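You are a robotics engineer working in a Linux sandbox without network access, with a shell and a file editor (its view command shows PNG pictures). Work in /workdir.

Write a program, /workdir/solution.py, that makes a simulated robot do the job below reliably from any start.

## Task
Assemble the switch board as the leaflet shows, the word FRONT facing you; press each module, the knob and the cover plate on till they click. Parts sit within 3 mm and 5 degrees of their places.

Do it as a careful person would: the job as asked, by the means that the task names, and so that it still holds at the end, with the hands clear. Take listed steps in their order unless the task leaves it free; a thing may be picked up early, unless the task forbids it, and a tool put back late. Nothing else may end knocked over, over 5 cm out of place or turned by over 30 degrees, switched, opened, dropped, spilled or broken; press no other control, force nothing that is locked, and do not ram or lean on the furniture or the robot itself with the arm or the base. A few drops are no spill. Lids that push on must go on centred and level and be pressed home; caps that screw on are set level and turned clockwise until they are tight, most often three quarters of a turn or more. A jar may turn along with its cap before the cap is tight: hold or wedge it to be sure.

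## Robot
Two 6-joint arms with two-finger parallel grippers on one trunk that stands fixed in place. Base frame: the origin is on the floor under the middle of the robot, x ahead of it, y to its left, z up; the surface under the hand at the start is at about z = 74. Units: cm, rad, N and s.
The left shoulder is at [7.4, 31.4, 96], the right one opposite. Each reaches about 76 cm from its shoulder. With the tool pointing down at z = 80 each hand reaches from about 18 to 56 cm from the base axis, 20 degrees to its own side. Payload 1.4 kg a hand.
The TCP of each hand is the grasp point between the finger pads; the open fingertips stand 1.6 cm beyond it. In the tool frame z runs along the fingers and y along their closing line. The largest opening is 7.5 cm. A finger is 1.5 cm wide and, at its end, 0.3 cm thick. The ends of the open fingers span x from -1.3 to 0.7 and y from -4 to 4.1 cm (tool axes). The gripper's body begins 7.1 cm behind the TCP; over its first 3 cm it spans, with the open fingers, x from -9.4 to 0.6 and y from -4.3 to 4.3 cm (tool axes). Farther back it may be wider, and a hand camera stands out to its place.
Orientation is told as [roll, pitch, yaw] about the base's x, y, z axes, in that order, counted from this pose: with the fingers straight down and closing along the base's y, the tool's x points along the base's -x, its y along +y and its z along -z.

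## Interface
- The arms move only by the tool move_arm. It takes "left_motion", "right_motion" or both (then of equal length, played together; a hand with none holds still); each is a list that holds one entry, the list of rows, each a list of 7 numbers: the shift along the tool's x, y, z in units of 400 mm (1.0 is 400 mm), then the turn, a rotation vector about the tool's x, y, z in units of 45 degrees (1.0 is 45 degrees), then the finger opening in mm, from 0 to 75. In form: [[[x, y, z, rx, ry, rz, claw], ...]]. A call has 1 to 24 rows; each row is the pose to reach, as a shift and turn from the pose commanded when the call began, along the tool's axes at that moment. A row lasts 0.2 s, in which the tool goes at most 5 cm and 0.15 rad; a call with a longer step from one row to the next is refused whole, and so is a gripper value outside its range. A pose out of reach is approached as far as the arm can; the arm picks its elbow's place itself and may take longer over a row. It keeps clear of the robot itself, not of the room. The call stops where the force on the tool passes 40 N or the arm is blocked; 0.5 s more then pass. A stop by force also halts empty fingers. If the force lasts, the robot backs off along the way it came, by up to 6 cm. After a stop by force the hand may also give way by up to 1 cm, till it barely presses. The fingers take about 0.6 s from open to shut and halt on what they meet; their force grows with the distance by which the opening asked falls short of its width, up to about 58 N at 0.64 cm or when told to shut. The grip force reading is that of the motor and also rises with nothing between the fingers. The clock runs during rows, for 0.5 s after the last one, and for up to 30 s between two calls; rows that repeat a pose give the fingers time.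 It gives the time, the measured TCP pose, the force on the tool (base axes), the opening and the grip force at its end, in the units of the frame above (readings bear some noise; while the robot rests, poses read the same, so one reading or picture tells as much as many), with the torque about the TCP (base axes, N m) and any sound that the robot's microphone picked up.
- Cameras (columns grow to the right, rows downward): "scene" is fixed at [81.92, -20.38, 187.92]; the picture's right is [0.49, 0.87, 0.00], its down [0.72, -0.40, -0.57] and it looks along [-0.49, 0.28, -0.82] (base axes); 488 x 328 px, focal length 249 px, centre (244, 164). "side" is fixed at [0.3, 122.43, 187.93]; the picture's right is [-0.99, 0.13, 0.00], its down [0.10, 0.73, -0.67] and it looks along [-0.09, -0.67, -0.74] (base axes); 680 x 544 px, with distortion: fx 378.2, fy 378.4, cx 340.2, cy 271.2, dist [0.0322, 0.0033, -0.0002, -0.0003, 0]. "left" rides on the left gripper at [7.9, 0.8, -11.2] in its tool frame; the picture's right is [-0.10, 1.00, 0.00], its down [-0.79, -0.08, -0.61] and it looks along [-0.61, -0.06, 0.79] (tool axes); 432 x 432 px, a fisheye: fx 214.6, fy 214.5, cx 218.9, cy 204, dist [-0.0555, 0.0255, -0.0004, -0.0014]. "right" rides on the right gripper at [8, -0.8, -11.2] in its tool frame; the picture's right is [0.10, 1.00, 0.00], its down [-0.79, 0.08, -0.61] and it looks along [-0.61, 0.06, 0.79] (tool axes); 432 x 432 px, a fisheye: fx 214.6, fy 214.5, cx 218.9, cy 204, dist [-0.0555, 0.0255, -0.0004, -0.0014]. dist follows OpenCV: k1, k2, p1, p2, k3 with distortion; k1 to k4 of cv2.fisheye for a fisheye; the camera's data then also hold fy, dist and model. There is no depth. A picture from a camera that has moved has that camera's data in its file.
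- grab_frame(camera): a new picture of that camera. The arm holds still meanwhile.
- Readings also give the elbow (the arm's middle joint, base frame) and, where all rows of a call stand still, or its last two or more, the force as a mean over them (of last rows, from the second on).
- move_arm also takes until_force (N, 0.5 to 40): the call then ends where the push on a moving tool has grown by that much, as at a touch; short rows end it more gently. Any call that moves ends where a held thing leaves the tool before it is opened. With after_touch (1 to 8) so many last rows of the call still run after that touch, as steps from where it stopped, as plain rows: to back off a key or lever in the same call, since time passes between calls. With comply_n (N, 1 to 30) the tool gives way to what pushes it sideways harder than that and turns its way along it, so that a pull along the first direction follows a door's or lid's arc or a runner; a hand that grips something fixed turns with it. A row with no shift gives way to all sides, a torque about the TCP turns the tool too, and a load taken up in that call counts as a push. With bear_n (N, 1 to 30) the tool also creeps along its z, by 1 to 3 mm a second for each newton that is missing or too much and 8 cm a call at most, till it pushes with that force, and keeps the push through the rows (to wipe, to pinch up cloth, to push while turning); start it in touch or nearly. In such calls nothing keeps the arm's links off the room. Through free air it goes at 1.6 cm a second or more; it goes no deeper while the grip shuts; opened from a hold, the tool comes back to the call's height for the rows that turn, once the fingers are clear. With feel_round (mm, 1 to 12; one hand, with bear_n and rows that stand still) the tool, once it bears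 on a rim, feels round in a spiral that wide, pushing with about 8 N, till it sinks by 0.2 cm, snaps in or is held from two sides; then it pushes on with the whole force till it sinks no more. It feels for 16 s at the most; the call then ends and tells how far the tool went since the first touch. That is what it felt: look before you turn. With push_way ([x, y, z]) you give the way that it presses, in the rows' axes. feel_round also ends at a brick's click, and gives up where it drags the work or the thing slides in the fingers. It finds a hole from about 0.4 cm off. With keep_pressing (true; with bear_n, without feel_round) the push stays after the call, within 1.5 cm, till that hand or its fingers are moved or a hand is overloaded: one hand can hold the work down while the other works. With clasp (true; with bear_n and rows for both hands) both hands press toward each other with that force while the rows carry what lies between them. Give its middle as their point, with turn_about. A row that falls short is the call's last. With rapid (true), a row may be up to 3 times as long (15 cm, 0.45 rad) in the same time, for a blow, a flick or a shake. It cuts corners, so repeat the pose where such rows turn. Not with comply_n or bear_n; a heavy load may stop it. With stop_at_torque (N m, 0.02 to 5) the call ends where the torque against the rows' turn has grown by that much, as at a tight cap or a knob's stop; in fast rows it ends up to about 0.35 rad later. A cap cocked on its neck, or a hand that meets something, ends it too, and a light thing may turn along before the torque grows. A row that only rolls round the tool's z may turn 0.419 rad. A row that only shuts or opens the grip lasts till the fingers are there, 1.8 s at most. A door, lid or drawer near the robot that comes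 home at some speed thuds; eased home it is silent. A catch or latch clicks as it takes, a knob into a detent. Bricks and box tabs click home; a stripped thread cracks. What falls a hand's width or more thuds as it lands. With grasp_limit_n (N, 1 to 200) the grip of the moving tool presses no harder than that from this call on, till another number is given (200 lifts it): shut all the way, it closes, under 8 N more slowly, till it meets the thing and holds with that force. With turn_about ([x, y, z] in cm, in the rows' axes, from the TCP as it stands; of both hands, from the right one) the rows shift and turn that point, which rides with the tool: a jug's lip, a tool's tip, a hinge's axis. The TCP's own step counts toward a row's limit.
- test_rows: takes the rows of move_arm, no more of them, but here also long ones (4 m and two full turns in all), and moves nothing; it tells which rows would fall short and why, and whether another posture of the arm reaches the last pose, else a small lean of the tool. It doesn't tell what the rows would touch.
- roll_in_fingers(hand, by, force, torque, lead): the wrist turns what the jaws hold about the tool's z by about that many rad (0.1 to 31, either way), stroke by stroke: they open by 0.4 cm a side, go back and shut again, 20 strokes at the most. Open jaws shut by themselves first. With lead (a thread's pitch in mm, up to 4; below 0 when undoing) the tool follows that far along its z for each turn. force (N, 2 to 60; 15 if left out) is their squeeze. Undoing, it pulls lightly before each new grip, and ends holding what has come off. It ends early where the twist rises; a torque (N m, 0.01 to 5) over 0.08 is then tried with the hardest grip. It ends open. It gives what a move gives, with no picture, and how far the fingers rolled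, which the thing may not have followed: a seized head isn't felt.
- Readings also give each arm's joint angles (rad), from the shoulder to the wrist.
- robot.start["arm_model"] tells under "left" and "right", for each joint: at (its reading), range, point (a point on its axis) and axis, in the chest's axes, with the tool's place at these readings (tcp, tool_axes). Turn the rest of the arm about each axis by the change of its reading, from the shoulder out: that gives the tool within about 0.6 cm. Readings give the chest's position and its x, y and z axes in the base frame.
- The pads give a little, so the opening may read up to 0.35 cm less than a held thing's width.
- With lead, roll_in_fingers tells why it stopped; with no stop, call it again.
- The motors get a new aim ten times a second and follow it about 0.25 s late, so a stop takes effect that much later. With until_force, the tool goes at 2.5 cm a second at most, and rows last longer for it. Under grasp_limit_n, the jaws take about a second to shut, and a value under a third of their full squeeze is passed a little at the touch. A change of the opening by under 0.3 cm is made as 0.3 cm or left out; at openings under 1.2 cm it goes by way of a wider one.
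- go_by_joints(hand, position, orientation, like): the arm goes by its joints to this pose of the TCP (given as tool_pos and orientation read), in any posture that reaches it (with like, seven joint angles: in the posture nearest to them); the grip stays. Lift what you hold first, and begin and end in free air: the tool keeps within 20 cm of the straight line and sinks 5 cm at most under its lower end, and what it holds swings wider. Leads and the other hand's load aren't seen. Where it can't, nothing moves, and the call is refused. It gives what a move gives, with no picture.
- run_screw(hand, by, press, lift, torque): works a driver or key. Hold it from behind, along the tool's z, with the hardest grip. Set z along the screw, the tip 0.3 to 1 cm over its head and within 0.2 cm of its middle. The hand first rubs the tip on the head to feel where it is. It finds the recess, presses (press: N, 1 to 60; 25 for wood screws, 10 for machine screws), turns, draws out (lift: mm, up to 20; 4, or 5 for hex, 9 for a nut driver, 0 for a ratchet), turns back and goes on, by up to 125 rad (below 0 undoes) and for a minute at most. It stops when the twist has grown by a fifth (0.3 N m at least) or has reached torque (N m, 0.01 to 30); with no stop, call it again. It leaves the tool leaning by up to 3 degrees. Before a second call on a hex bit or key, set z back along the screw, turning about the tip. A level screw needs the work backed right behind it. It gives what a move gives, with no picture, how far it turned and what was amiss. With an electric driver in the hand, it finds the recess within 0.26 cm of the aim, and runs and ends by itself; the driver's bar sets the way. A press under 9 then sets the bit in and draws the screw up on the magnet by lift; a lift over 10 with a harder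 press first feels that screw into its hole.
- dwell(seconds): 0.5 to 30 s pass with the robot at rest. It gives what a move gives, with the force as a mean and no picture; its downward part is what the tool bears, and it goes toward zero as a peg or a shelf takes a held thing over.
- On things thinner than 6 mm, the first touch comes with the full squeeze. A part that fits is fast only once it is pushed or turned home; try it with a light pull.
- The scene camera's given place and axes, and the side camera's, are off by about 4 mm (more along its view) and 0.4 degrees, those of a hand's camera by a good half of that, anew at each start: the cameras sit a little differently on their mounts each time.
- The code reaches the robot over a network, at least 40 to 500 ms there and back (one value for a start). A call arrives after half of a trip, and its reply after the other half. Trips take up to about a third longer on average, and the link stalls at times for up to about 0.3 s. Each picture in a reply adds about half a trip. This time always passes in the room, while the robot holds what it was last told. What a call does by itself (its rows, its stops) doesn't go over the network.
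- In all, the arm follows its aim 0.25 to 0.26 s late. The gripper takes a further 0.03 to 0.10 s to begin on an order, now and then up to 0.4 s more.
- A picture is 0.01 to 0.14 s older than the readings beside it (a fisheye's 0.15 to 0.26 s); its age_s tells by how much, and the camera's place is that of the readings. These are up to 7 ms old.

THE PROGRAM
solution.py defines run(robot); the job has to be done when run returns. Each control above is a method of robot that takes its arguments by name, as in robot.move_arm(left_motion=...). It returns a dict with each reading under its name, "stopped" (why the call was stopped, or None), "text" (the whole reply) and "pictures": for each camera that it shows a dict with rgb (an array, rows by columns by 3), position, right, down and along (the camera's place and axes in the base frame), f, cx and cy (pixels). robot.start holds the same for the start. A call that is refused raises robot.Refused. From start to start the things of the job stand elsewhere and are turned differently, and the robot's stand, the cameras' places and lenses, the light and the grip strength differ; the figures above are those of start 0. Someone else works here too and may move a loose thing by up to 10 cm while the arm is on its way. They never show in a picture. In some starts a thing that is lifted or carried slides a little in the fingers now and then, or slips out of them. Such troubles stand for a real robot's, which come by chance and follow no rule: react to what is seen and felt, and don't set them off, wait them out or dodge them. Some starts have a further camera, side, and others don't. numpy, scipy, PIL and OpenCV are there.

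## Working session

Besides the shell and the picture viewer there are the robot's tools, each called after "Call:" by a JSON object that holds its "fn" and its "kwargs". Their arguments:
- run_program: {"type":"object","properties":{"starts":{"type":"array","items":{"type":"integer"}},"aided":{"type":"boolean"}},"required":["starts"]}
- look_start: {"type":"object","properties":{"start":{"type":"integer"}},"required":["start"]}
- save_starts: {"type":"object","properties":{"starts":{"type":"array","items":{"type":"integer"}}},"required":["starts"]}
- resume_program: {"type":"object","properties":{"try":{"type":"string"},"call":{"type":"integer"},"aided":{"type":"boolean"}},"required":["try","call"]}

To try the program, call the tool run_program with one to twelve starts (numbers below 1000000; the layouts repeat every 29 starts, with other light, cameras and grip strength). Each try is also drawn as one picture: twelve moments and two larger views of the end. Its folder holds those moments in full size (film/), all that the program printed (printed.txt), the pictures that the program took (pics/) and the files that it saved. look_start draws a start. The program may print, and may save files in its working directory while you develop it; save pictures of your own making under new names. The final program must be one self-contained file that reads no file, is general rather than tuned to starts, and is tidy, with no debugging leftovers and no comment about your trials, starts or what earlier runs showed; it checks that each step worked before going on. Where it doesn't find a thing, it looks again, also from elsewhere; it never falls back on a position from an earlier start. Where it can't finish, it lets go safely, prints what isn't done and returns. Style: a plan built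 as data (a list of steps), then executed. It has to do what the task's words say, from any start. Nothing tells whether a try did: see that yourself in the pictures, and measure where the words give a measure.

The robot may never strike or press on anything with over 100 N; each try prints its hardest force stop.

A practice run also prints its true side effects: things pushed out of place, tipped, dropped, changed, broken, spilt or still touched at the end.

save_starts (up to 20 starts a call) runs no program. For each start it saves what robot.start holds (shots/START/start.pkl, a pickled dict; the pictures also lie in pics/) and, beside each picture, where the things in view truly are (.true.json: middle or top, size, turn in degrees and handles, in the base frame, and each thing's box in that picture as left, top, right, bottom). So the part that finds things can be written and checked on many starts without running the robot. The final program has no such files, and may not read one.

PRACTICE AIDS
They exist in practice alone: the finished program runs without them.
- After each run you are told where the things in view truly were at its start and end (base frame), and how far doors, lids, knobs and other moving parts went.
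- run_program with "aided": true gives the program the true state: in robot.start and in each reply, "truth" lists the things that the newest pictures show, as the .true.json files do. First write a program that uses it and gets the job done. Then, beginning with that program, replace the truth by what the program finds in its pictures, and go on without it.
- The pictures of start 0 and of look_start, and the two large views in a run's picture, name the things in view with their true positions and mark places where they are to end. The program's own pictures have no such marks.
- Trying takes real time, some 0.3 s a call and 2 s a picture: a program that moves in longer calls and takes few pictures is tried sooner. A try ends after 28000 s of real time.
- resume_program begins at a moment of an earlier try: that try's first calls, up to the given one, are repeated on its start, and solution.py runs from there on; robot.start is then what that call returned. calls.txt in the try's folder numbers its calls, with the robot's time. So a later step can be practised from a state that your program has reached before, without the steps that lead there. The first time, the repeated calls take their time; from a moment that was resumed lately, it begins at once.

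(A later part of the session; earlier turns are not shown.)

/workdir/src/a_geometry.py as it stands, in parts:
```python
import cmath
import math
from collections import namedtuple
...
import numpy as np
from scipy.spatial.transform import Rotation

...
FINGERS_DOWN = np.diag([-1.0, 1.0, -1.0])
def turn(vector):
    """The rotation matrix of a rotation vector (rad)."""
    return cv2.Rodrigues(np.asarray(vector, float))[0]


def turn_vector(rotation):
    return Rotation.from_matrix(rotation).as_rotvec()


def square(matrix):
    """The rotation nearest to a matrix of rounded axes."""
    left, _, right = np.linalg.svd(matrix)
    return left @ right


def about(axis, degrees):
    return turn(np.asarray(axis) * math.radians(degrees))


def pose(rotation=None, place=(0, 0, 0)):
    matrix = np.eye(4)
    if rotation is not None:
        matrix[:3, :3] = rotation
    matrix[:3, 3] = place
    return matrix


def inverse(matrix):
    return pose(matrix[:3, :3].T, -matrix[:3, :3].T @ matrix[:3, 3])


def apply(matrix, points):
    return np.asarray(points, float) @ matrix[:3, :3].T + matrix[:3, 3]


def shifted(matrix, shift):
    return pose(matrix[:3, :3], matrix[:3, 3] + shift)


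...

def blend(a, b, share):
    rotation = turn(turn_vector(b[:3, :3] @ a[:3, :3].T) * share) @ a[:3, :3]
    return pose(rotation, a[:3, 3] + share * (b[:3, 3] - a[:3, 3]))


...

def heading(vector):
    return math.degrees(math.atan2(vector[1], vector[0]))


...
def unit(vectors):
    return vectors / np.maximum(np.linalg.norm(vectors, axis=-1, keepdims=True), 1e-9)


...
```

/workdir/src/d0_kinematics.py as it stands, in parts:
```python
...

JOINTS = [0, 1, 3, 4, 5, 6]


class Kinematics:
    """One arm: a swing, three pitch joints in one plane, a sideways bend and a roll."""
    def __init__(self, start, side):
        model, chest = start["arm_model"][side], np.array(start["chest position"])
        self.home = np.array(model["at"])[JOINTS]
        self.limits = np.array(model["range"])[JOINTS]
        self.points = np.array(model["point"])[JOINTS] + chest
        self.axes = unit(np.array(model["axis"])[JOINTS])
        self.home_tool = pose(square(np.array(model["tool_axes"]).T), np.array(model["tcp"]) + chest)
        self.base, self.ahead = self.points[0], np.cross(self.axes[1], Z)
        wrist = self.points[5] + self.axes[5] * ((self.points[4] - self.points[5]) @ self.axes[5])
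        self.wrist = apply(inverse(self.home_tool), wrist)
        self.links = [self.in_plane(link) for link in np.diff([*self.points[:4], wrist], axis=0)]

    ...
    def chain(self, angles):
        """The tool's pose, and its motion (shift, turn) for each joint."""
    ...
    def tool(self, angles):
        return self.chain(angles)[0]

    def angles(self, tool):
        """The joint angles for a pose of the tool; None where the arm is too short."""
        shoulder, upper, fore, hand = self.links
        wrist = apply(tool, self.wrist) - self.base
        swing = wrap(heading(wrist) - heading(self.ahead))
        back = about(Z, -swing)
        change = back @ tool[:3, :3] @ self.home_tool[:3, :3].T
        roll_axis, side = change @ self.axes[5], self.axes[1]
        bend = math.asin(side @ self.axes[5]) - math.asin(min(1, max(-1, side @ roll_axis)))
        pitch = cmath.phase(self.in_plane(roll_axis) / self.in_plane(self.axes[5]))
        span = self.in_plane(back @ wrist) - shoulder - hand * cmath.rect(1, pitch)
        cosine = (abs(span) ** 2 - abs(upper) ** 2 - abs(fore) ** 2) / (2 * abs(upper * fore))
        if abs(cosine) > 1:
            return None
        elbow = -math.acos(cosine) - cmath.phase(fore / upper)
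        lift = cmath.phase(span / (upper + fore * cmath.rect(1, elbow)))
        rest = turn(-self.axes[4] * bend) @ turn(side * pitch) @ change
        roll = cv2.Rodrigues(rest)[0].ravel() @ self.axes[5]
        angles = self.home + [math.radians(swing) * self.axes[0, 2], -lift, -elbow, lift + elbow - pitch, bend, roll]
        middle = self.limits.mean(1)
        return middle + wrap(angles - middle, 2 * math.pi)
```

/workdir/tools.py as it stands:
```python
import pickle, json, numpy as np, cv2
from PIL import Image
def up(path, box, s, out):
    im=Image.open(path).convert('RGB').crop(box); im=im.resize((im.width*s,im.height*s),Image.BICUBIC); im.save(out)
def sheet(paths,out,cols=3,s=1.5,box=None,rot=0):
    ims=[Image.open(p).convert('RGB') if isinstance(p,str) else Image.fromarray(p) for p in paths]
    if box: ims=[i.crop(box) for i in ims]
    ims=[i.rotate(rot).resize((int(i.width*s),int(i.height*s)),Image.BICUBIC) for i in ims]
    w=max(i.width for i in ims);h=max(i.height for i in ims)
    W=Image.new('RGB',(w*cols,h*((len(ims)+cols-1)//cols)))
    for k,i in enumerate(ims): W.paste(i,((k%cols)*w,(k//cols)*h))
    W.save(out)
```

View /workdir/v/a.png

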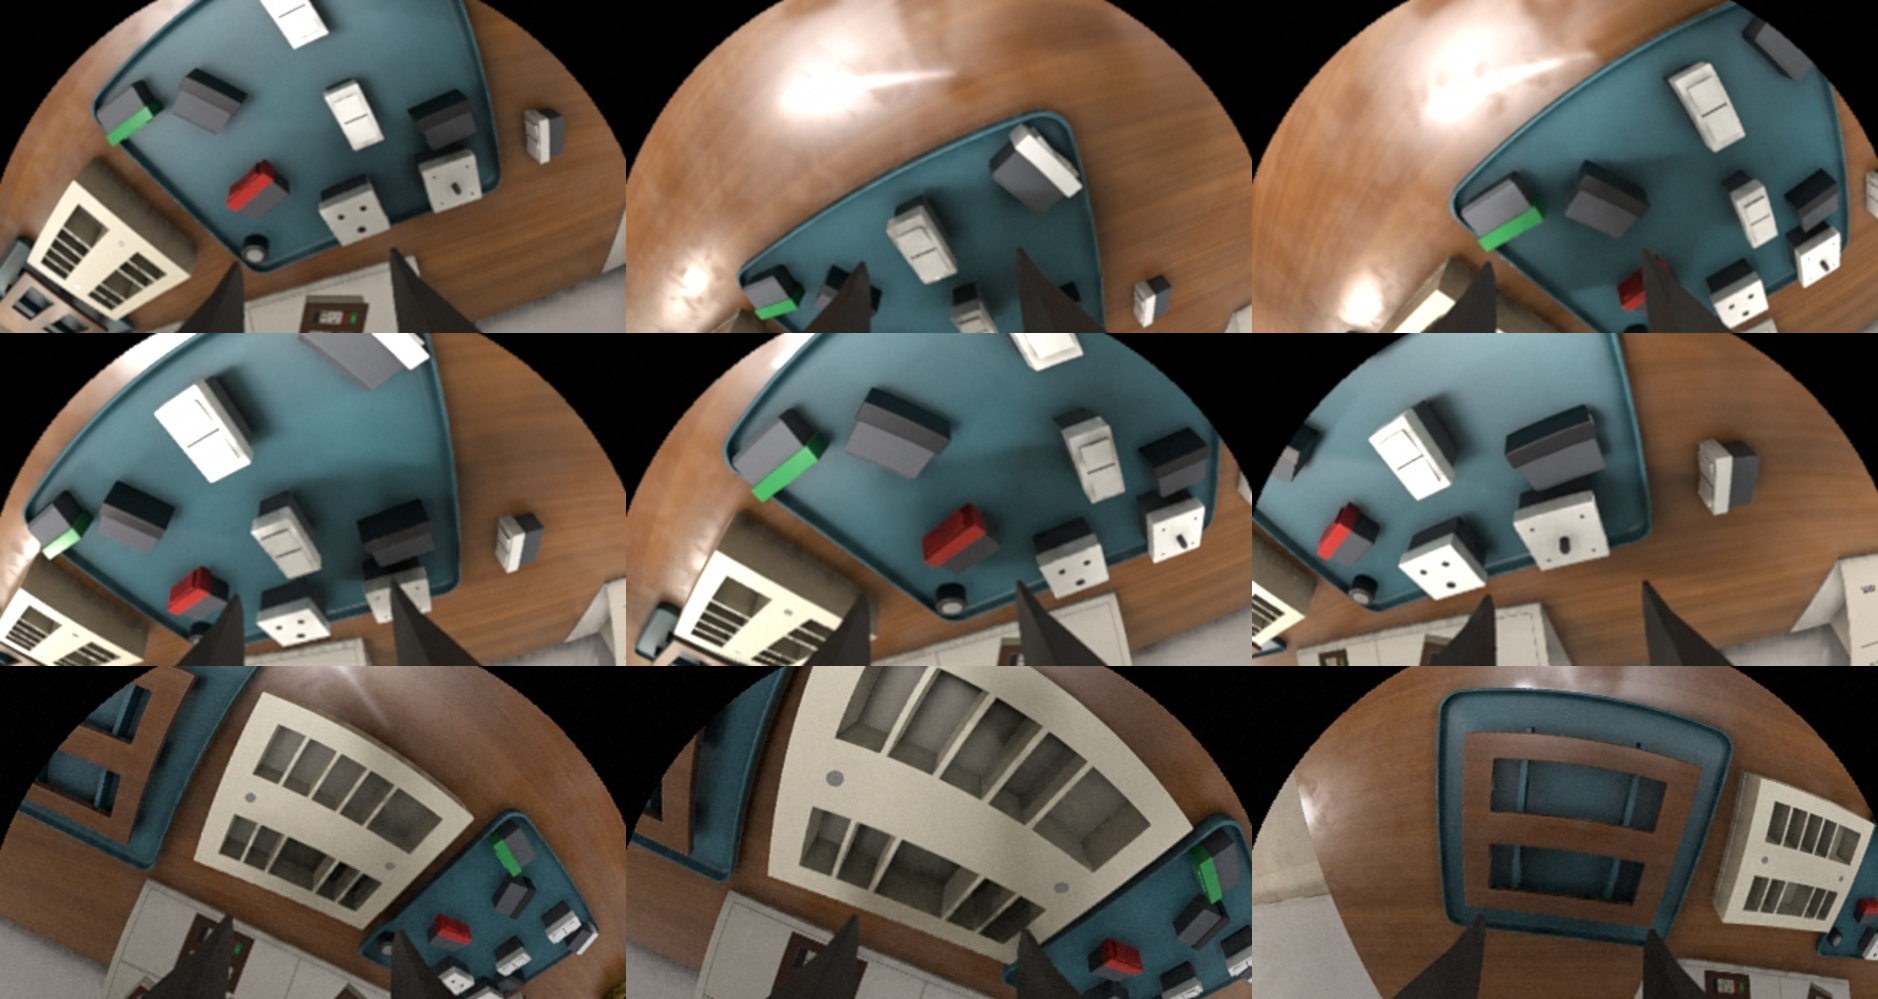

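```bash
cd /workdir; cat > src/b_parts.py <<'E'

# ---------------------------------------------------------------- the things of the job

WHITE, RED, GREEN, DARK, CREAM, SHADE, TEAL, WOOD, GROUND = range(9)
Solid = namedtuple("Solid", "low high paint round")
Grip = namedtuple("Grip", "point axis width depths")
Kind = namedtuple("Kind", "name shape rests symmetry grips")


def box(width, length, bottom, top, paint, x=0.0, y=0.0):
    return Solid((x - width / 2, y - length / 2, bottom), (x + width / 2, y + length / 2, top), paint, False)


def disc(diameter, bottom, top, paint, x=0.0, y=0.0):
    return box(diameter, diameter, bottom, top, paint, x, y)._replace(round=True)


def outline(solid, spacing):
    """Points along a solid's edges, with the edges' directions."""
    low, high = np.array(solid.low), np.array(solid.high)
    levels = (high[2],) if high[2] - low[2] < 0.05 else (low[2], high[2])
    if solid.round:
        radius = (high[0] - low[0]) / 2
        angles = np.linspace(0, 2 * math.pi, max(8, int(7 * radius / spacing)), endpoint=False)
        ring = np.c_[np.cos(angles), np.sin(angles), 0 * angles]
        return np.vstack([np.c_[radius * ring + [*(low + high)[:2] / 2, z], np.cross(Z, ring)] for z in levels])
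    lines = []
    for axis in range(len(levels) + 1):
        spans = [(low[0], high[0]), (low[1], high[1]), levels]
        count = max(1, int((high[axis] - low[axis]) / spacing))
        spans[axis] = low[axis] + (high[axis] - low[axis]) * (np.arange(count) + 0.5) / count
        points = np.stack(np.meshgrid(*spans), -1).reshape(-1, 3)
        lines.append(np.c_[points, np.tile(np.eye(3)[axis], (len(points), 1))])
    return np.vstack(lines)


class Shape:
    """A rigid thing made of boxes and upright cylinders; SHADE patches stand for holes."""

    def __init__(self, solids, spacing=0.25):
        self.solids = solids
        self.low, self.high, self.paint, self.round = (np.array(column) for column in zip(*solids))
        self.bounds = np.array([self.low.min(0), self.high.max(0)])
        self.middle = self.bounds.mean(0)
        self.radius = np.linalg.norm(self.bounds[1] - self.middle)
        self.points, self.tangents = np.hsplit(np.vstack([outline(solid, spacing) for solid in solids]), 2)

    def cast(self, origin, rays):
        """Where rays first meet the shape: the distance, the solid and the axis of the face."""
        rays = np.where(np.abs(rays) < 1e-9, 1e-9, rays)
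        a, b = ((corner - origin).T[:, :, None] / rays.T[:, None] for corner in (self.low, self.high))
        enter, leave = np.minimum(a, b), np.maximum(a, b)
        for index in np.flatnonzero(self.round):
            offset = (origin - (self.low[index] + self.high[index]) / 2)[:2]
            radius = (self.high[index, 0] - self.low[index, 0]) / 2
            level, along = (rays[:, :2] ** 2).sum(1), rays[:, :2] @ offset
            root = along ** 2 - level * (offset @ offset - radius ** 2)
            half = np.where(root > 0, np.sqrt(np.abs(root)), -1.0)
            enter[:2, index], leave[:2, index] = (-along - half) / level, (-along + half) / level
        near = enter.max(0)
        near = np.where((near < leave.min(0)) & (near > 0), near, np.inf)
        solid, ray = near.argmin(0), np.arange(len(rays))
        return near[solid, ray], solid, enter[:, solid, ray].argmax(0)

    def distance(self, points):
        """How far points lie outside the shape."""
        half = (self.high - self.low) / 2
        beyond = np.abs(points[..., None, :] - self.low - half) - half
        radial = np.linalg.norm((beyond + half)[..., self.round, :2], axis=-1) - half[self.round, 0]
        beyond[..., self.round, :2] = np.stack([radial, np.minimum(radial, 0)], -1)
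        outside = np.linalg.norm(np.maximum(beyond, 0), axis=-1) + np.minimum(beyond.max(-1), 0)
        holes = self.paint == SHADE
        in_hole = -beyond[..., holes, :2].max(-1).min(-1, initial=np.inf)
        return np.maximum(outside[..., ~holes].min(-1), in_hole)


TABLE = 74.0
PITCH, BACK_ROW, FRONT_ROW = 2.25, 3.85, -3.85
FRAME_TOP, BODY, HEAD_TOP, KNOB_TOP, COVER_TOP = 4.0, 2.2, 3.25, 1.7, 0.8
TRAY_FLOOR, RAILS = 0.4, 2.2
SLOTS = [(-2.5, BACK_ROW, 1), (-1.5, BACK_ROW, 1), (-0.5, BACK_ROW, 1), (0.5, BACK_ROW, 1), (2, BACK_ROW, 2),
         (-2.5, FRONT_ROW, 1), (-1.5, FRONT_ROW, 1), (0, FRONT_ROW, 2), (1.5, FRONT_ROW, 1), (2.5, FRONT_ROW, 1)]
UPRIGHT, ON_SIDE, ON_END, ON_HEAD = np.eye(3), about(Y, 85), about(X, 83.5), about(Y, 180)


def module_kind(name, pitches, paint, marks=(), symmetry=2):
    width, middle = pitches * PITCH - 0.06, (BODY + HEAD_TOP) / 2
    solids = [box(pitches * PITCH - 0.45, 4.0, 0, BODY, DARK), box(width, 4.5, BODY, HEAD_TOP, paint), *marks]
    grips = [Grip((0, 0, middle), Y, 4.5, (0.55, -0.1)), Grip((0, 0, middle), X, width, (0.55,)),
             Grip((0, 0, HEAD_TOP / 2), Z, HEAD_TOP + 0.1, (0.5, -0.1))]
    rests = [UPRIGHT, ON_SIDE, ON_END, ON_HEAD] + [ON_SIDE.T, ON_END.T] * (symmetry == 1)
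    return Kind(name, Shape(solids), rests, symmetry, grips)


def knob_kind():
    solids = [disc(2.7, 0, KNOB_TOP, DARK), disc(1.6, KNOB_TOP, KNOB_TOP + 0.01, WHITE)]
    grips = [Grip((0, 0, KNOB_TOP / 2), about(Z, angle) @ Y, 2.7, (0.3, -0.2, -0.55)) for angle in range(0, 180, 15)]
    grips.append(Grip((0, 0, KNOB_TOP / 2), Z, KNOB_TOP, (0.5,)))
    return Kind("knob", Shape(solids), [UPRIGHT, about(Y, 90), ON_HEAD], 24, grips)


def frame_kind():
    solids = [box(17, 15.2, 0, FRAME_TOP, CREAM)]
    solids += [box(pitches * PITCH - 0.3, 4.12, FRAME_TOP, FRAME_TOP + 0.01, SHADE, column * PITCH, row)
               for column, row, pitches in SLOTS]
    grips = [Grip((0, -6.76, 3.2), Y, 1.69, (0.3,)), Grip((4.5, 6.76, 3.2), Y, 1.69, (0.3,))]
    grips += [Grip((x, row, 3.2), X, 1.9, (0.3,)) for x in (-7.55, 7.55) for row in (BACK_ROW, FRONT_ROW)]
    return Kind("frame", Shape(solids, 0.4), [UPRIGHT], 1, grips)


def cover_kind():
    solids = [box(2.41, 17, 0, COVER_TOP, WOOD, x) for x in (-8.19, 8.19)] + [box(14, 2.88, 0, COVER_TOP, WOOD)]
    solids += [box(14, 2.22, 0, COVER_TOP, WOOD, 0, y) for y in (-7.39, 7.39)]
    grips = [Grip((0, 0, COVER_TOP / 2), Y, 2.88, (0.1,))]
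    grips += [Grip((x, row, COVER_TOP / 2), X, 2.41, (0.1,)) for x in (-8.19, 8.19) for row in (BACK_ROW, FRONT_ROW)]
    return Kind("cover", Shape(solids, 0.4), [UPRIGHT], 2, grips)


def tray_kind(name, width, length):
    solids = [box(width - 0.7, length - 0.7, 0, TRAY_FLOOR, TEAL)]
    solids += [box(0.35, length - 2, 0, 1.4, TEAL, side * (width - 0.35) / 2) for side in (-1, 1)]
    solids += [box(width - 2, 0.35, 0, 1.4, TEAL, 0, side * (length - 0.35) / 2) for side in (-1, 1)]
    return Kind(name, Shape(solids, 0.9), [UPRIGHT], 2, [])


WHITE_SWITCH = module_kind("white switch", 1, WHITE)
RED_SWITCH = module_kind("red switch", 1, RED)
PILOT_LIGHT = module_kind("pilot light", 1, GREEN)
BLANK = module_kind("blank", 1, DARK)
REGULATOR = module_kind("fan regulator", 2, WHITE, [disc(0.55, HEAD_TOP, 4.3, DARK)])
OUTLET = module_kind("outlet", 2, WHITE, [disc(size, HEAD_TOP, HEAD_TOP + 0.01, DARK, x, y) for size, x, y in
                                          ((0.7, 0, 1.17), (0.5, -0.95, -0.87), (0.5, 0.95, -0.87))], 1)
KNOB, FRAME, COVER = knob_kind(), frame_kind(), cover_kind()
MODULE_TRAY, COVER_TRAY = tray_kind("module tray", 27, 25), tray_kind("cover tray", 25, 25)

RESTING = (3, 3, 0.03, 0.003, 0.003, 0.5)
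IN_HAND = (0.4, 0.2, 0.4, 0.02, 0.1, 0.015)
ANYHOW = (0.5, 0.5, 0.8, 0.06, 0.06, 0.1)


class Thing:
    """A thing, where it is taken to be, and how far a picture may change that (cm, rad)."""

    def __init__(self, kind, place, slack=RESTING):
        self.kind, self.shape, self.pose, self.slack = kind, kind.shape, place, slack

    @property
    def middle(self):
        return apply(self.pose, self.shape.middle)


def resting(kind, rotation, spot, floor):
    """The pose of a thing that lies on a floor with its middle over a spot."""
    middle = rotation @ kind.shape.middle
    return pose(rotation, (spot[0] - middle[0], spot[1] - middle[1], floor - (kind.shape.points @ rotation[2]).min()))
E
cat > src/c_view.py <<'E'

# ---------------------------------------------------------------- pictures

FINGER = [(-0.7, 1.6, 0.3), (-2.1, 0.1, 0.8), (-3.5, -1.4, 1.35), (-5.3, -3.4, 2.6), (-9.6, -5.0, 3.0), (-9.6, -8, 3.0)]
FINGER_FRONT, FINGERTIP = 0.65, 1.6


def finger_sections(gap, side):
    """The corners of a finger's cross-sections, from its tip to its root."""
    return np.array([[(x, side * (gap / 2 + y), z) for x in (back, FINGER_FRONT) for y in (0, thickness)]
                     for back, z, thickness in FINGER])


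def sample(image, pixels):
    pixels = pixels.astype(np.float32)
    return cv2.remap(image, pixels[..., 0], pixels[..., 1], cv2.INTER_LINEAR)


class View:
    """A picture of a hand's camera, and the true pose of that hand as far as it is known."""

    def __init__(self, picture, reading, tool, gap):
        self.rgb = picture["rgb"]
        self.focus = np.array([picture["f"], picture["fy"]])
        self.centre = np.array([picture["cx"], picture["cy"]])
        self.lens = [*picture["dist"][::-1], 1]
        axes = square(np.array([picture["right"], picture["down"], picture["along"]]).T)
        self.mount = inverse(reading) @ pose(axes, picture["position"])
        self.tool = tool
        self.image = cv2.GaussianBlur(self.rgb.astype(np.float32), (0, 0), 0.6)
        self.free = self.free_pixels(gap)
        self.odds = colour_odds(self.image, self.free)

    @property
    def camera(self):
        return self.tool @ self.mount

    def project(self, points):
        """The pixels of points in the camera's frame."""
        off_axis = np.hypot(points[..., 0], points[..., 1]) + 1e-9
        angle = np.arctan2(off_axis, points[..., 2])
        scale = angle * np.polyval(self.lens, angle ** 2) / off_axis
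        return points[..., :2] * scale[..., None] * self.focus + self.centre

    def rays(self, pixels):
        offset = (pixels - self.centre) / self.focus
        angle = bent = np.linalg.norm(offset, axis=-1) + 1e-9
        for _ in range(3):
            angle = bent / np.polyval(self.lens, angle ** 2)
        return np.concatenate([offset * (np.sin(angle) / bent)[..., None], np.cos(angle)[..., None]], -1)

    def pixels(self, points):
        return self.project(apply(inverse(self.camera), points))

    def on_level(self, pixels, height):
        """Where the rays of pixels meet a level plane."""
        rays = self.rays(pixels) @ self.camera[:3, :3].T
        return self.camera[:3, 3] + rays * (height - self.camera[2, 3]) / np.minimum(rays[..., 2:], -1e-3)

    def free_pixels(self, gap):
        """The part of the picture that lies within the lens and beside the fingers."""
        free = np.zeros(self.rgb.shape[:2], np.uint8)
        cv2.circle(free, np.rint(self.centre).astype(int), 208, 1, -1)
        free[:3], free[275:] = 0, 0
        for side in (-1, 1):
            corners = np.rint(self.project(apply(inverse(self.mount), finger_sections(gap, side)))).astype(np.int32)
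            for pair in zip(corners, corners[1:]):
                cv2.fillConvexPoly(free, cv2.convexHull(np.vstack(pair)), 0)
        return cv2.erode(free, np.ones((7, 7), np.uint8)).astype(np.float32)

    def shows(self, pixels):
        return sample(self.free, pixels.reshape(1, -1, 2))[0] > 0.99

    def cast(self, things, rays):
        """For each ray: the distance, the thing, the paint and the face that it meets."""
        distance = np.full(len(rays), np.inf)
        who, paint, face = (np.full(len(rays), value) for value in (-1, GROUND, -1))
        for number, thing in enumerate(things):
            camera = inverse(thing.pose) @ self.camera
            local, middle = rays @ camera[:3, :3].T, thing.shape.middle - camera[:3, 3]
            near = np.flatnonzero(middle @ middle - (local @ middle) ** 2 < thing.shape.radius ** 2)
            if len(near):
                length, solid, axis = thing.shape.cast(camera[:3, 3], local[near])
                first = length < distance[near]
                near, solid = near[first], solid[first]
                distance[near], who[near] = length[first], number
                paint[near], face[near] = thing.shape.paint[solid], axis[first]
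        paint[(paint == CREAM) & (face != 2)] = SHADE
        return distance, who, paint, face


def colour_odds(image, free):
    L=np.log(image+8); r=L[...,0]-L[...,1]; b=L[...,2]-L[...,1]; i=L.mean(2)
    M=[(0,0,5.2,.08,.08,.35),(1.2,0,4,.35,.15,.6),(-.8,-.55,4.6,.3,.2,.6),(0,.06,3.9,.1,.1,.55),(.03,-.15,5.1,.07,.09,.5),(.05,-.2,4.2,.08,.1,.6),(-.45,.1,4.2,.17,.08,.6),(.38,-.4,4.3,.12,.17,.5)]
    P=np.stack([np.exp(-.5*(((r-m[0])/m[3])**2+((b-m[1])/m[4])**2+((i-m[2])/m[5])**2))/(m[3]*m[4]*m[5])+1e-3 for m in M],-1)
    P/=P.max(2,keepdims=True); return np.dstack([P,np.maximum(P[...,TEAL],P[...,WOOD])]).astype(np.float32)
E
cat > src/c_fit.py <<'E'

# ---------------------------------------------------------------- laying the things' edges on a picture

Edges = namedtuple("Edges", "owner points pixels normals before after")


def visible_edges(view, things, others=()):
    """The edge points of things that the picture should show, with the paints on their two sides."""
    owner = np.concatenate([np.full(len(thing.shape.points), number) for number, thing in enumerate(things)])
    points = np.vstack([thing.shape.points for thing in things])
    poses = [inverse(view.camera) @ thing.pose for thing in things]
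    seen = np.vstack([apply(place, thing.shape.points) for place, thing in zip(poses, things)])
    tangents = np.vstack([thing.shape.tangents @ place[:3, :3].T for place, thing in zip(poses, things)])
    pixels = view.project(seen)
    keep = view.shows(pixels)
    owner, points, seen, tangents, pixels = (column[keep] for column in (owner, points, seen, tangents, pixels))
    normals = unit(view.project(seen + 0.01 * tangents) - pixels)[:, ::-1] * (1, -1)
    rays = np.vstack([unit(seen), view.rays(pixels - 1.3 * normals), view.rays(pixels + 1.3 * normals)])
    distance, who, paint, face = (column.reshape(3, -1) for column in view.cast([*things, *others], rays))
    crease = (face[1] != face[2]) & (paint[1] <= DARK)
    keep = (distance[0] > np.linalg.norm(seen, axis=1) - 0.06) & ((paint[1] != paint[2]) | crease)
    keep &= (who[1] == owner) | (who[2] == owner)
    return Edges(*(column[keep] for column in (owner, points, pixels, normals, paint[1], paint[2])))


def find_edges(view, edges, reach):
    """Across each edge, the offset of the likeliest step in the picture, and how well it fits the paints."""
    steps = np.arange(-reach - 2, reach + 2.01, 0.5)
    line = edges.pixels[:, None] + edges.normals[:, None] * steps[:, None]
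    along = (edges.normals[:, ::-1] * (1, -1))[:, None]
    colours = sum(sample(view.image, line + along * shift) for shift in (-1.2, 0, 1.2)) / 3
    contrast = np.linalg.norm(colours[:, 6:-2] - colours[:, 2:-6], axis=2)
    column, row = np.clip(np.rint(line).astype(int), 0, len(view.image) - 1).transpose(2, 0, 1)
    before = view.odds[row[:, :-8], column[:, :-8], edges.before[:, None]]
    after = view.odds[row[:, 8:], column[:, 8:], edges.after[:, None]]
    offsets = steps[4:-4]
    worth = contrast / (contrast + 15) * (0.15 + before) * (0.15 + after) * np.exp(-0.5 * (offsets / reach) ** 2)
    worth = (worth * view.free[row[:, 4:-4], column[:, 4:-4]])[:, 1:-1]
    worth *= (contrast[:, 1:-1] >= contrast[:, :-2]) & (contrast[:, 1:-1] > contrast[:, 2:])
    best, index = worth.argmax(1), np.arange(len(line))
    left, peak, right = (contrast[index, best + step] for step in range(3))
    between = np.clip(0.5 * (left - right) / np.minimum(left - 2 * peak + right, -1e-6), -1, 1)
    return offsets[best + 1] + 0.5 * between, worth[index, best]


def fit(view, things, hand_spread, reaches, others=()):
    """Move the hand and the things till the edges match; returns how unsure the hand's pose is then."""
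    expected_tool, expected = view.tool, [thing.pose for thing in things]
    size = 6 * (len(things) + 1)
    for reach in reaches:
        edges = visible_edges(view, things, others)
        if not len(edges.owner):
            return hand_spread
        offsets, worth = find_edges(view, edges, reach)
        targets, scale = edges.pixels + edges.normals * offsets[:, None], max(0.6, reach / 4)
        for _ in range(2):
            poses, to_camera = np.array([thing.pose for thing in things])[edges.owner], inverse(view.camera)
            points = np.einsum("nij,nj->ni", poses[:, :3, :3], edges.points) + poses[:, :3, 3]
            seen = view.project(apply(to_camera, points) + np.vstack([0 * X, 1e-3 * to_camera[:3, :3].T])[:, None])
            slope = ((seen[1:] - seen[0]) * edges.normals).sum(2).T * 1e3
            miss = ((targets - seen[0]) * edges.normals).sum(1)
            weight = 0.5 * worth / (1 + (miss / scale) ** 2) ** 2 / scale ** 2
            loose = np.array([thing.slack is not IN_HAND for thing in things])[edges.owner]
            rows = np.zeros((len(miss), len(things) + 1, 6))
            rows[:, 0] = -np.c_[slope, np.cross(points - view.tool[:3, 3], slope)] * loose[:, None]
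            rows[np.arange(len(miss)), edges.owner + 1] = np.c_[slope, np.cross(points - poses[:, :3, 3], slope)]
            rows = rows.reshape(-1, size)
            priors = block_diag(np.linalg.inv(hand_spread), *(stiffness(thing, view) for thing in things))
            drift = np.concatenate([difference(view.tool, expected_tool),
                                    *(difference(thing.pose, place) for thing, place in zip(things, expected))])
            normal = rows.T @ (rows * weight[:, None]) + priors
            step = np.linalg.solve(normal, rows.T @ (weight * miss) - priors @ drift).reshape(-1, 6)
            carried = nudged(view.tool, step[0]) @ inverse(view.tool)
            view.tool = carried @ view.tool
            for number, thing in enumerate(things):
                thing.pose = nudged(thing.pose, step[number + 1])
                if thing.slack is IN_HAND:
                    thing.pose, expected[number] = carried @ thing.pose, carried @ expected[number]
    return np.linalg.inv(normal)[:6, :6]


def stiffness(thing, view):
    axes = np.kron(np.eye(2), view.tool[:3, :3] if thing.slack is IN_HAND else np.eye(3))
    return axes / np.square(thing.slack) @ axes.T
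E
python - <<'E'
s=open('/workdir/src/a_geometry.py').read()
s=s.replace("from scipy.spatial","from scipy.linalg import block_diag\nfrom scipy.spatial",1)
s=s[:s.index('def blend')]+'''def difference(a, b):
    """The shift and the turn (rad) that lead from pose b to pose a."""
    return np.r_[a[:3, 3] - b[:3, 3], turn_vector(a[:3, :3] @ b[:3, :3].T)]


def nudged(matrix, change):
    return pose(turn(change[3:]) @ matrix[:3, :3], matrix[:3, 3] + change[:3])


def blend(a, b, share):
    return nudged(a, share * difference(b, a))


def apart(a, b):
    """Distance and angle between two poses."""
    change = difference(a, b)
    return float(np.linalg.norm(change[:3])), math.degrees(np.linalg.norm(change[3:]))


'''+s[s.index('def heading'):]
s=s.replace("return Rotation.from_matrix(rotation).as_rotvec()","""sine = 0.5 * (rotation - rotation.T)[[2, 0, 1], [1, 2, 0]]
    angle = math.atan2(np.linalg.norm(sine), (np.trace(rotation) - 1) / 2)
    return sine / np.sinc(angle / math.pi) if angle < 3 else Rotation.from_matrix(rotation).as_rotvec()""")
open('/workdir/src/a_geometry.py','w').write(s)
s=open('/workdir/src/d0_kinematics.py').read()
s=s.replace('''        if abs(cosine) > 1:
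            return None
        elbow = -math.acos(cosine)''','''        elbow = -math.acos(min(1, max(-1, cosine)))''').replace("; None where the arm is too short.","; the elbow is straight where the arm is too short.")
s=s.replace("roll = cv2.Rodrigues(rest)[0].ravel() @","roll = turn_vector(rest) @")
s=s.replace('''        self.points = np''','''        self.limits[2, 0] = ELBOW_NEARLY_STRAIGHT
        self.points = np''').replace("JOINTS = [0, 1, 3, 4, 5, 6]\n","JOINTS = [0, 1, 3, 4, 5, 6]\nELBOW_NEARLY_STRAIGHT = 0.5\n")
s+='''
    def margin(self, angles):
        """How far the joints stay from the ends of their ranges (rad)."""
        return np.minimum(angles - self.limits[:, 0], self.limits[:, 1] - angles).min()
'''
open('/workdir/src/d0_kinematics.py','w').write(s)
E
cat > dev/devlib.py <<'E'
import pickle,sys,time,json,glob
np.set_printoptions(suppress=True,precision=2,linewidth=200)
NAMES={'switch board frame':FRAME,'white switch module':WHITE_SWITCH,'black blank module':BLANK,'fan regulator module':REGULATOR,'green pilot light module':PILOT_LIGHT,'red switch module':RED_SWITCH,'three-pin outlet module':OUTLET,'round fan knob':KNOB,'brown cover plate':COVER,'module tray':MODULE_TRAY,'cover tray':COVER_TRAY}
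def from_truth(tr):
    out=[]
    for t in tr:
        if t['name'] in NAMES:
            R=about(Z,t['yaw'])@about(Y,-t['tilt']); th=Thing(NAMES[t['name']],pose(R,np.array(t['centre'])-R[:,2]*t['size'][2]/2)); out.append(th)
    return out
def read(r,h): return pose(Rotation.from_euler('xyz',r[h+'_orientation']).as_matrix()@FINGERS_DOWN, r[h+'_tool_pos'])
def draw(v,things,s=3,box=(0,0,432,280),mask=True):
    im=cv2.resize(v.rgb,None,fx=s,fy=s,interpolation=cv2.INTER_CUBIC)
    if mask: cv2.drawContours(im,cv2.findContours(cv2.resize(v.free.astype(np.uint8),None,fx=s,fy=s),cv2.RETR_LIST,cv2.CHAIN_APPROX_NONE)[0],-1,(0,255,255),1)
    if things:
        for p in visible_edges(v,things).pixels: cv2.circle(im,tuple(np.rint((p+.5)*s-.5).astype(int)),1 if s>2 else 0,(255,0,255),-1)
    return im[int(box[1]*s):int(box[3]*s),int(box[0]*s):int(box[2]*s)]
def all_truth(i):
    allt={}
    for f in glob.glob(f'/workdir/shots/{i%29}/pics/*.true.json'):
        d=json.load(open(f)); d=d if isinstance(d,list) else d.get('things',d)
        for t in d: allt[(t['name'],tuple(t['centre']))]=t
    return list(allt.values())
E
cat > dev/load.py <<'E'
import glob
for f in sorted(glob.glob('/workdir/src/*.py'))+['/workdir/dev/devlib.py']: exec(compile(open(f).read(),f,'exec'))
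import sys; sys.path.insert(0,'/workdir')
from tools import sheet
E
mv src/c_view.py src/c0_view.py; mv src/c_fit.py src/c1_fit.py
cat > /tmp/a.py <<'E'
exec(open('dev/load.py').read())
S,LOG,PIC=pickle.load(open('runs/006_start3/log.pkl','rb'))
ims=[]
for h,g,M,p in PIC[:2]+PIC[4:5]:
    v=View(p,M,M,g if g<8 else g/10); ims.append(draw(v,[],1.45,(0,0,432,300)))
S,L=pickle.load(open('runs/005_start3/log.pkl','rb'))
mount={h:inverse(read(S,h))@pose(square(np.array([S['pictures'][h][k] for k in('right','down','along')]).T),S['pictures'][h]['position']) for h in('left','right')}
for h,c,r in (L[0],L[4],L[8]):
    p=r['pictures'][h]; M=pose(square(np.array([p[k] for k in('right','down','along')]).T),p['position'])@inverse(mount[h])
    t0=time.time(); v=View(p,M,M,7.5); t1=time.time(); th=from_truth(all_truth(3))
    for t in th: t.slack=(.05,.05,.03,.003,.003,.01)
    fit(v,th,np.diag([1,1,1,.08,.08,.08])**2,(20,20,12,12,8,6,4,3,2.5)); print(t1-t0,time.time()-t1,difference(v.tool,M)); ims.append(draw(v,th,1.45,(0,0,432,300)))
sheet(ims,'v/a.png',3,1)
E
python /tmp/a.py
```

```text
0.031862735748291016 0.6400210857391357 [ 0.05  0.89 -0.4  -0.04  0.01  0.01]
0.026070117950439453 0.4330320358276367 [-0.22 -0.19  0.76 -0.01 -0.06 -0.01]
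0.020604372024536133 0.3011629581451416 [ 0.44 -0.   -0.62 -0.02 -0.02  0.09]
```

View /workdir/v/a.png

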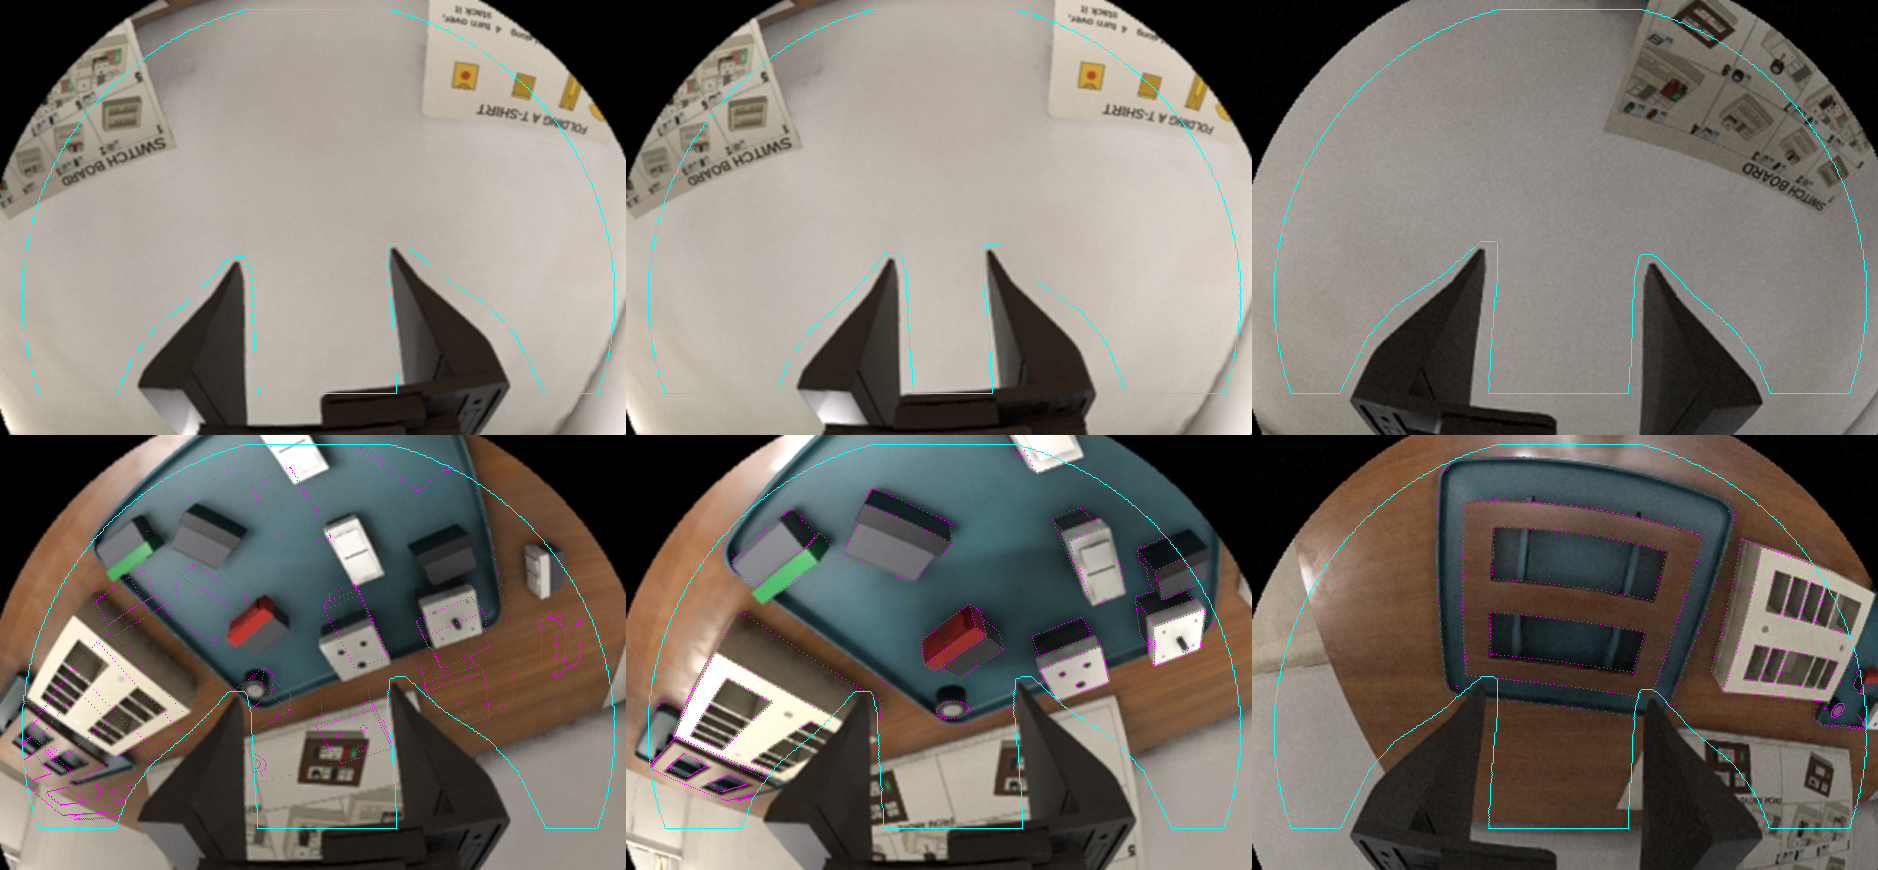

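```bash
cd /workdir; python - <<'E'
s=open('src/c0_view.py').read()
s=s.replace("def __init__(self, picture, reading, tool, gap):","def __init__(self, picture, mount, tool, gap):")
s=s.replace('''        axes = square(np.array([picture["right"], picture["down"], picture["along"]]).T)
        self.mount = inverse(reading) @ pose(axes, picture["position"])
        self.tool = tool
''','''        self.mount, self.tool = mount, tool
''').replace("208, 1, -1","226, 1, -1").replace("free[275:]","free[268:]")
s=s.replace('''class View:''','''def camera_reading(picture):
    return pose(square(np.array([picture["right"], picture["down"], picture["along"]]).T), picture["position"])


class View:''')
open('src/c0_view.py','w').write(s)
s=open('src/c1_fit.py').read()
s=s.replace("*(stiffness(thing, view) for thing in things))","*(stiffness(thing, view, reach) for thing in things))")
s=s[:s.index('def stiffness')]+'''def stiffness(thing, view, reach):
    """How firmly a thing keeps its pose; in the wide first rounds the scene moves as one."""
    if thing.slack is IN_HAND:
        axes = np.kron(np.eye(2), view.tool[:3, :3])
        return axes / np.square(thing.slack) @ axes.T
    together = thing.slack is RESTING and reach > 8
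    return np.diag(1 / np.square(np.minimum(thing.slack, (0.06, 0.06, 1, 1, 1, 0.015)) if together else thing.slack))
'''
open('src/c1_fit.py','w').write(s)
E
cat > src/d1_arm.py <<'E'


class Trouble(Exception):
    """A step did not go as it should."""


WIDE_OPEN = 7.5
JOINT_STIFFNESS = np.array([80, 80, 80, 10, 10, 10])
JOINT_FRICTION = np.array([0.006, 0.012, -0.010, 0.009, -0.009, 0.009])
FADING = (1, 1, -0.85, -0.85, 0.65, 0.65, -0.45, -0.45, 0.25, 0)
POSTURE_ERROR = np.diag(np.square([0.25, 0.25, 0.25, 0.016, 0.016, 0.016]))


class Arm:
    """Moves one hand. Poses are true ones: the errors of the joints' readings are learnt from pictures."""

    def __init__(self, robot, side):
        self.robot, self.side, self.reply = robot, side, robot.start
        self.model = Kinematics(robot.start, side)
        self.aim, self.opening = self.reading, WIDE_OPEN
        self.mount = inverse(self.reading) @ camera_reading(robot.start["pictures"][side])
        self.offsets, self.offsets_spread = np.zeros(6), np.diag(np.square([0.004, 0.01, 0.01, 0.04, 0.04, 0.05]))
        self.local_error = None

    @property
    def reading(self):
        rotation = Rotation.from_euler("xyz", self.reply[self.side + "_orientation"]).as_matrix()
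        return pose(rotation @ FINGERS_DOWN, self.reply[self.side + "_tool_pos"])

    @property
    def gap(self):
        return self.reply[self.side + "_finger_gap"]

    @property
    def tool(self):
        return self.true_pose(self.reading)

    def true_pose(self, reading):
        tool = self.model.tool(self.model.angles(reading) + self.offsets)
        return tool if self.local_error is None else tool @ self.local_error

    def angles(self, tool):
        """The joint readings at which the hand truly has this pose."""
        tool = tool if self.local_error is None else tool @ inverse(self.local_error)
        return self.model.angles(tool) - self.offsets

    def margin(self, tool):
        return self.model.margin(self.angles(tool))

    def view(self):
        picture = self.robot.grab_frame(camera=self.side)["pictures"][self.side]
        return View(picture, self.mount, self.true_pose(camera_reading(picture) @ inverse(self.mount)), self.gap)

    def locate(self, view, things, reaches):
        """Fit the things to a picture, and learn from it where the hand truly is."""
        expected = view.tool
        angles = self.angles(expected)
        motion = self.model.chain(angles + self.offsets)[1]
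        shared = self.offsets_spread @ motion.T * (self.local_error is None)
        before = motion @ shared + POSTURE_ERROR
        after = fit(view, things, before, reaches)
        gain = shared @ np.linalg.inv(before)
        self.offsets = self.offsets + gain @ difference(view.tool, expected)
        self.offsets_spread = self.offsets_spread - gain @ (before - after) @ gain.T
        self.local_error = inverse(self.model.tool(angles + self.offsets)) @ view.tool

    def send(self, path, **options):
        """Play joint angles as rows, one every 0.2 s."""
        for first in range(0, len(path), 24):
            places, rows = [self.model.tool(angles) for angles in path[first:first + 24]], []
            for place in places:
                step = inverse(self.aim) @ place
                rows.append([*step[:3, 3] / 40, *turn_vector(step[:3, :3]) / (math.pi / 4), 10 * self.opening])
            self.reply = self.robot.move_arm(**{self.side + "_motion": [np.array(rows).tolist()]}, **options)
            self.aim = self.reading if self.reply["stopped"] else places[-1]
            if self.reply["stopped"]:
                raise Trouble(f"the {self.side} arm stopped: {self.reply['stopped']}")

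    def eased(self, waypoints, pace=1.0):
        """Rows that lead from the present aim through waypoints, starting and ending gently."""
        waypoints = np.array([self.model.angles(self.aim), *waypoints])
        places = [self.model.tool(angles) for angles in waypoints]
        rows = [max(*np.divide(apart(a, b), (4.2, 7.2)), np.abs(change).max() / 0.15, 1e-6) / pace
                for a, b, change in zip(places, places[1:], np.diff(waypoints, axis=0))]
        progress = np.r_[0, np.cumsum(rows)]
        time = np.linspace(0, 1, math.ceil(1.5 * progress[-1]) + 2)[1:]
        wanted = progress[-1] * time ** 2 * (3 - 2 * time)
        return list(np.array([np.interp(wanted, progress, column) for column in waypoints.T]).T)

    def line(self, goal):
        """Joint angles along the straight way to a pose."""
        if self.margin(goal) < 0:
            raise Trouble(f"a pose is out of the {self.side} arm's reach")
        start = self.true_pose(self.aim)
        return [self.angles(blend(start, goal, share)) for share in (0.25, 0.5, 0.75, 1)]

    def move(self, goal, pace=0.4, shake=0.0):
        """Go straight to a pose; a fading shake at the end frees the joints from their friction."""
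        path = self.eased(self.line(goal), pace)
        ending = FADING if shake else (0, 0)
        self.send(path + [path[-1] + shake * share * JOINT_FRICTION for share in ending])

    def set_fingers(self, opening):
        self.opening = min(opening, WIDE_OPEN)
        self.send([self.model.angles(self.aim)] * 4)

    def pushing(self, tool, force):
        """Joint angles with which the hand, held up at a pose, presses straight down with a force."""
        angles = self.angles(tool)
        return angles - force * self.model.chain(angles)[1][2] / 100 / JOINT_STIFFNESS
E
cat > src/e_grasp.py <<'E'

# ---------------------------------------------------------------- choosing grasps and ways

Hold = namedtuple("Hold", "tool width merit")
Move = namedtuple("Move", "arm hold opening target final")
Margins = namedtuple("Margins", "room joints")
AMPLE, SCANT = Margins(0.4, 0.2), Margins(0.08, 0.08)
HOVER = 5.0
WORK_AREA_END = 72.0
APPROACH_ANGLES = [sign * angle for angle in (0, 10, 20, 30, 40, 55, 65, 75, 85) for sign in (1, -1)][1:]


def hold_of(grip, sign, angle, depth, merit=0.0):
    """The tool's pose on a thing: closing along a grip's axis, the fingertips some depth past its point."""
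    way = about(grip.axis, angle) @ (X if grip.axis[2] else -Z)
    axes = np.array([np.cross(sign * grip.axis, way), sign * grip.axis, way]).T
    return Hold(pose(axes, grip.point + axes @ (0.1, 0, depth - FINGERTIP)), grip.width, merit)


def all_holds(kind):
    return [hold_of(grip, sign, angle + half_turn, depth, depth - grip.depths[0])
            for grip in kind.grips for depth in grip.depths
            for sign in (1, -1) for angle in APPROACH_ANGLES for half_turn in (0, 180)]


@functools.cache
def hand_points(gap):
    """Points on the fingers, the gripper's body and the camera, and the room that each one needs."""
    points = [(x, y, -7.1) for x in np.linspace(-9.6, 0.6, 5) for y in np.linspace(-4.3, 4.3, 5)]
    for side in (-1, 1):
        sections = finger_sections(gap, side)
        for section in [*sections[:-1], *(sections[:-2] + sections[1:-1]) / 2]:
            points += list(np.linspace(section[:2], section[2:], 2 + int(np.ptp(section[:, 0]) / 1.3)).reshape(-1, 3))
    points = np.array([*points, (8.5, 0, -11.7), (4, 0, -11.7)])
    return points, 0.05 * (FINGERTIP - points[:, 2]) + 1.5 * (points[:, 0] > 8)


def room(tools, gap, things, load=None):
    """For each pose of the tool, how far the hand and its load keep from the table and the things."""
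    points, needs = hand_points(round(gap, 1))
    if load is not None:
        points, needs = np.vstack([points, load]), np.r_[needs, np.zeros(len(load))]
    tools = np.asarray(tools)
    points = points @ tools[:, :3, :3].transpose(0, 2, 1) + tools[:, None, :3, 3]
    distance = np.minimum(points[..., 2] - TABLE, WORK_AREA_END - points[..., 0])
    for thing in things:
        local = apply(inverse(thing.pose), points)
        near = (np.abs(local - thing.shape.middle) < thing.shape.bounds[1] - thing.shape.middle + 3).all(-1)
        if near.any():
            distance[near] = np.minimum(distance[near], thing.shape.distance(local[near]))
    return (distance - needs).min(1)


def level_enough(tool):
    """Whether the fingers close sideways and come from above."""
    return abs(tool[2, 1]) < 0.2 and -0.6 < tool[2, 0] < 0.87 and tool[2, 2] < 0


def rate(arm, kind, place, holds, things, margins):
    """Those holds that the arm can take on a thing at a place, as (merit, hold, opening), the best first."""
    rated, usable = [], []
    for hold in holds:
        tool = place @ hold.tool
        if level_enough(tool) and arm.margin(tool) > margins.joints:
            usable.append((hold, tool, min(arm.margin(tool), arm.margin(shifted(tool, HOVER * Z)))))
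    things = [*things, Thing(kind, place)]
    for width in {hold.width for hold, _, _ in usable}:
        group = [entry for entry in usable if entry[0].width == width and entry[2] > margins.joints]
        openings = (width + 2.2, width + 1.2)
        rooms = [room([tool for _, tool, _ in group], opening, things) for opening in openings] if group else []
        for (hold, tool, margin), wide, narrow in zip(group, *rooms):
            clear, opening = (wide, openings[0]) if wide > min(narrow - 0.01, 0.45) else (narrow, openings[1])
            if clear > margins.room:
                merit = hold.merit + 2 * min(clear, 0.6) + 2 * min(margin, 0.45) - 1.5 * tool[2, 2]
                rated.append((merit, hold, opening))
    return sorted(rated, key=lambda entry: -entry[0])


class Router:
    """Finds the moves that bring a thing to its goal, setting it down and taking it anew where need be."""

    def __init__(self, kind, goals, final_holds, spots, others, arms, margins):
        self.kind, self.others, self.arms, self.margins = kind, others, arms, margins
        self.holds, self.known = all_holds(kind), {}
        self.endings = [(arm, hold, goal) for arm in arms[:1 if final_holds else 2] for goal in goals
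                        for _, hold, _ in self.rate(arm, goal, final_holds or self.near_upright(goal))]
        self.stations = [resting(kind, about(Z, yaw) @ rest, spot, TABLE)
                         for spot in spots for rest in kind.rests for yaw in range(0, 360, 30)]

    def near_upright(self, goal):
        return [hold for hold in self.holds if (goal @ hold.tool)[2, 2] < -0.7]

    def rate(self, arm, place, holds):
        return rate(arm, self.kind, place, holds, self.others, self.margins)

    def first_move(self, place, stops):
        """The first move of a way from a place to the goal with so many stops, or None."""
        options = []
        for arm in self.arms:
            if stops == 0:
                goals = {id(hold): goal for hand, hold, goal in self.endings if hand is arm}
                holds = [hold for hand, hold, _ in self.endings if hand is arm]
                options = [Move(arm, hold, opening, goals[id(hold)], True)
                           for _, hold, opening in self.rate(arm, place, holds)]
            else:
                options = self.ways_to_stations(arm, place, stops)
            for move in options:
                return move
        return None

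    def ways_to_stations(self, arm, place, stops):
        starts = None
        for number, station in enumerate(self.stations):
            if (number, stops - 1) not in self.known:
                self.known[number, stops - 1] = None
                if any(level_enough(station @ hold.tool) and level_enough(place @ hold.tool) for hold in self.holds):
                    self.known[number, stops - 1] = self.first_move(station, stops - 1)
            if self.known[number, stops - 1]:
                starts = self.rate(arm, place, self.holds) if starts is None else starts
                ends = {id(hold) for _, hold, _ in self.rate(arm, station, [hold for _, hold, _ in starts])}
                yield from (Move(arm, hold, opening, station, False) for _, hold, opening in starts if id(hold) in ends)
E
sed -i 's/^import math$/import functools\nimport math/' src/a_geometry.py
```

```text
(no output)
```

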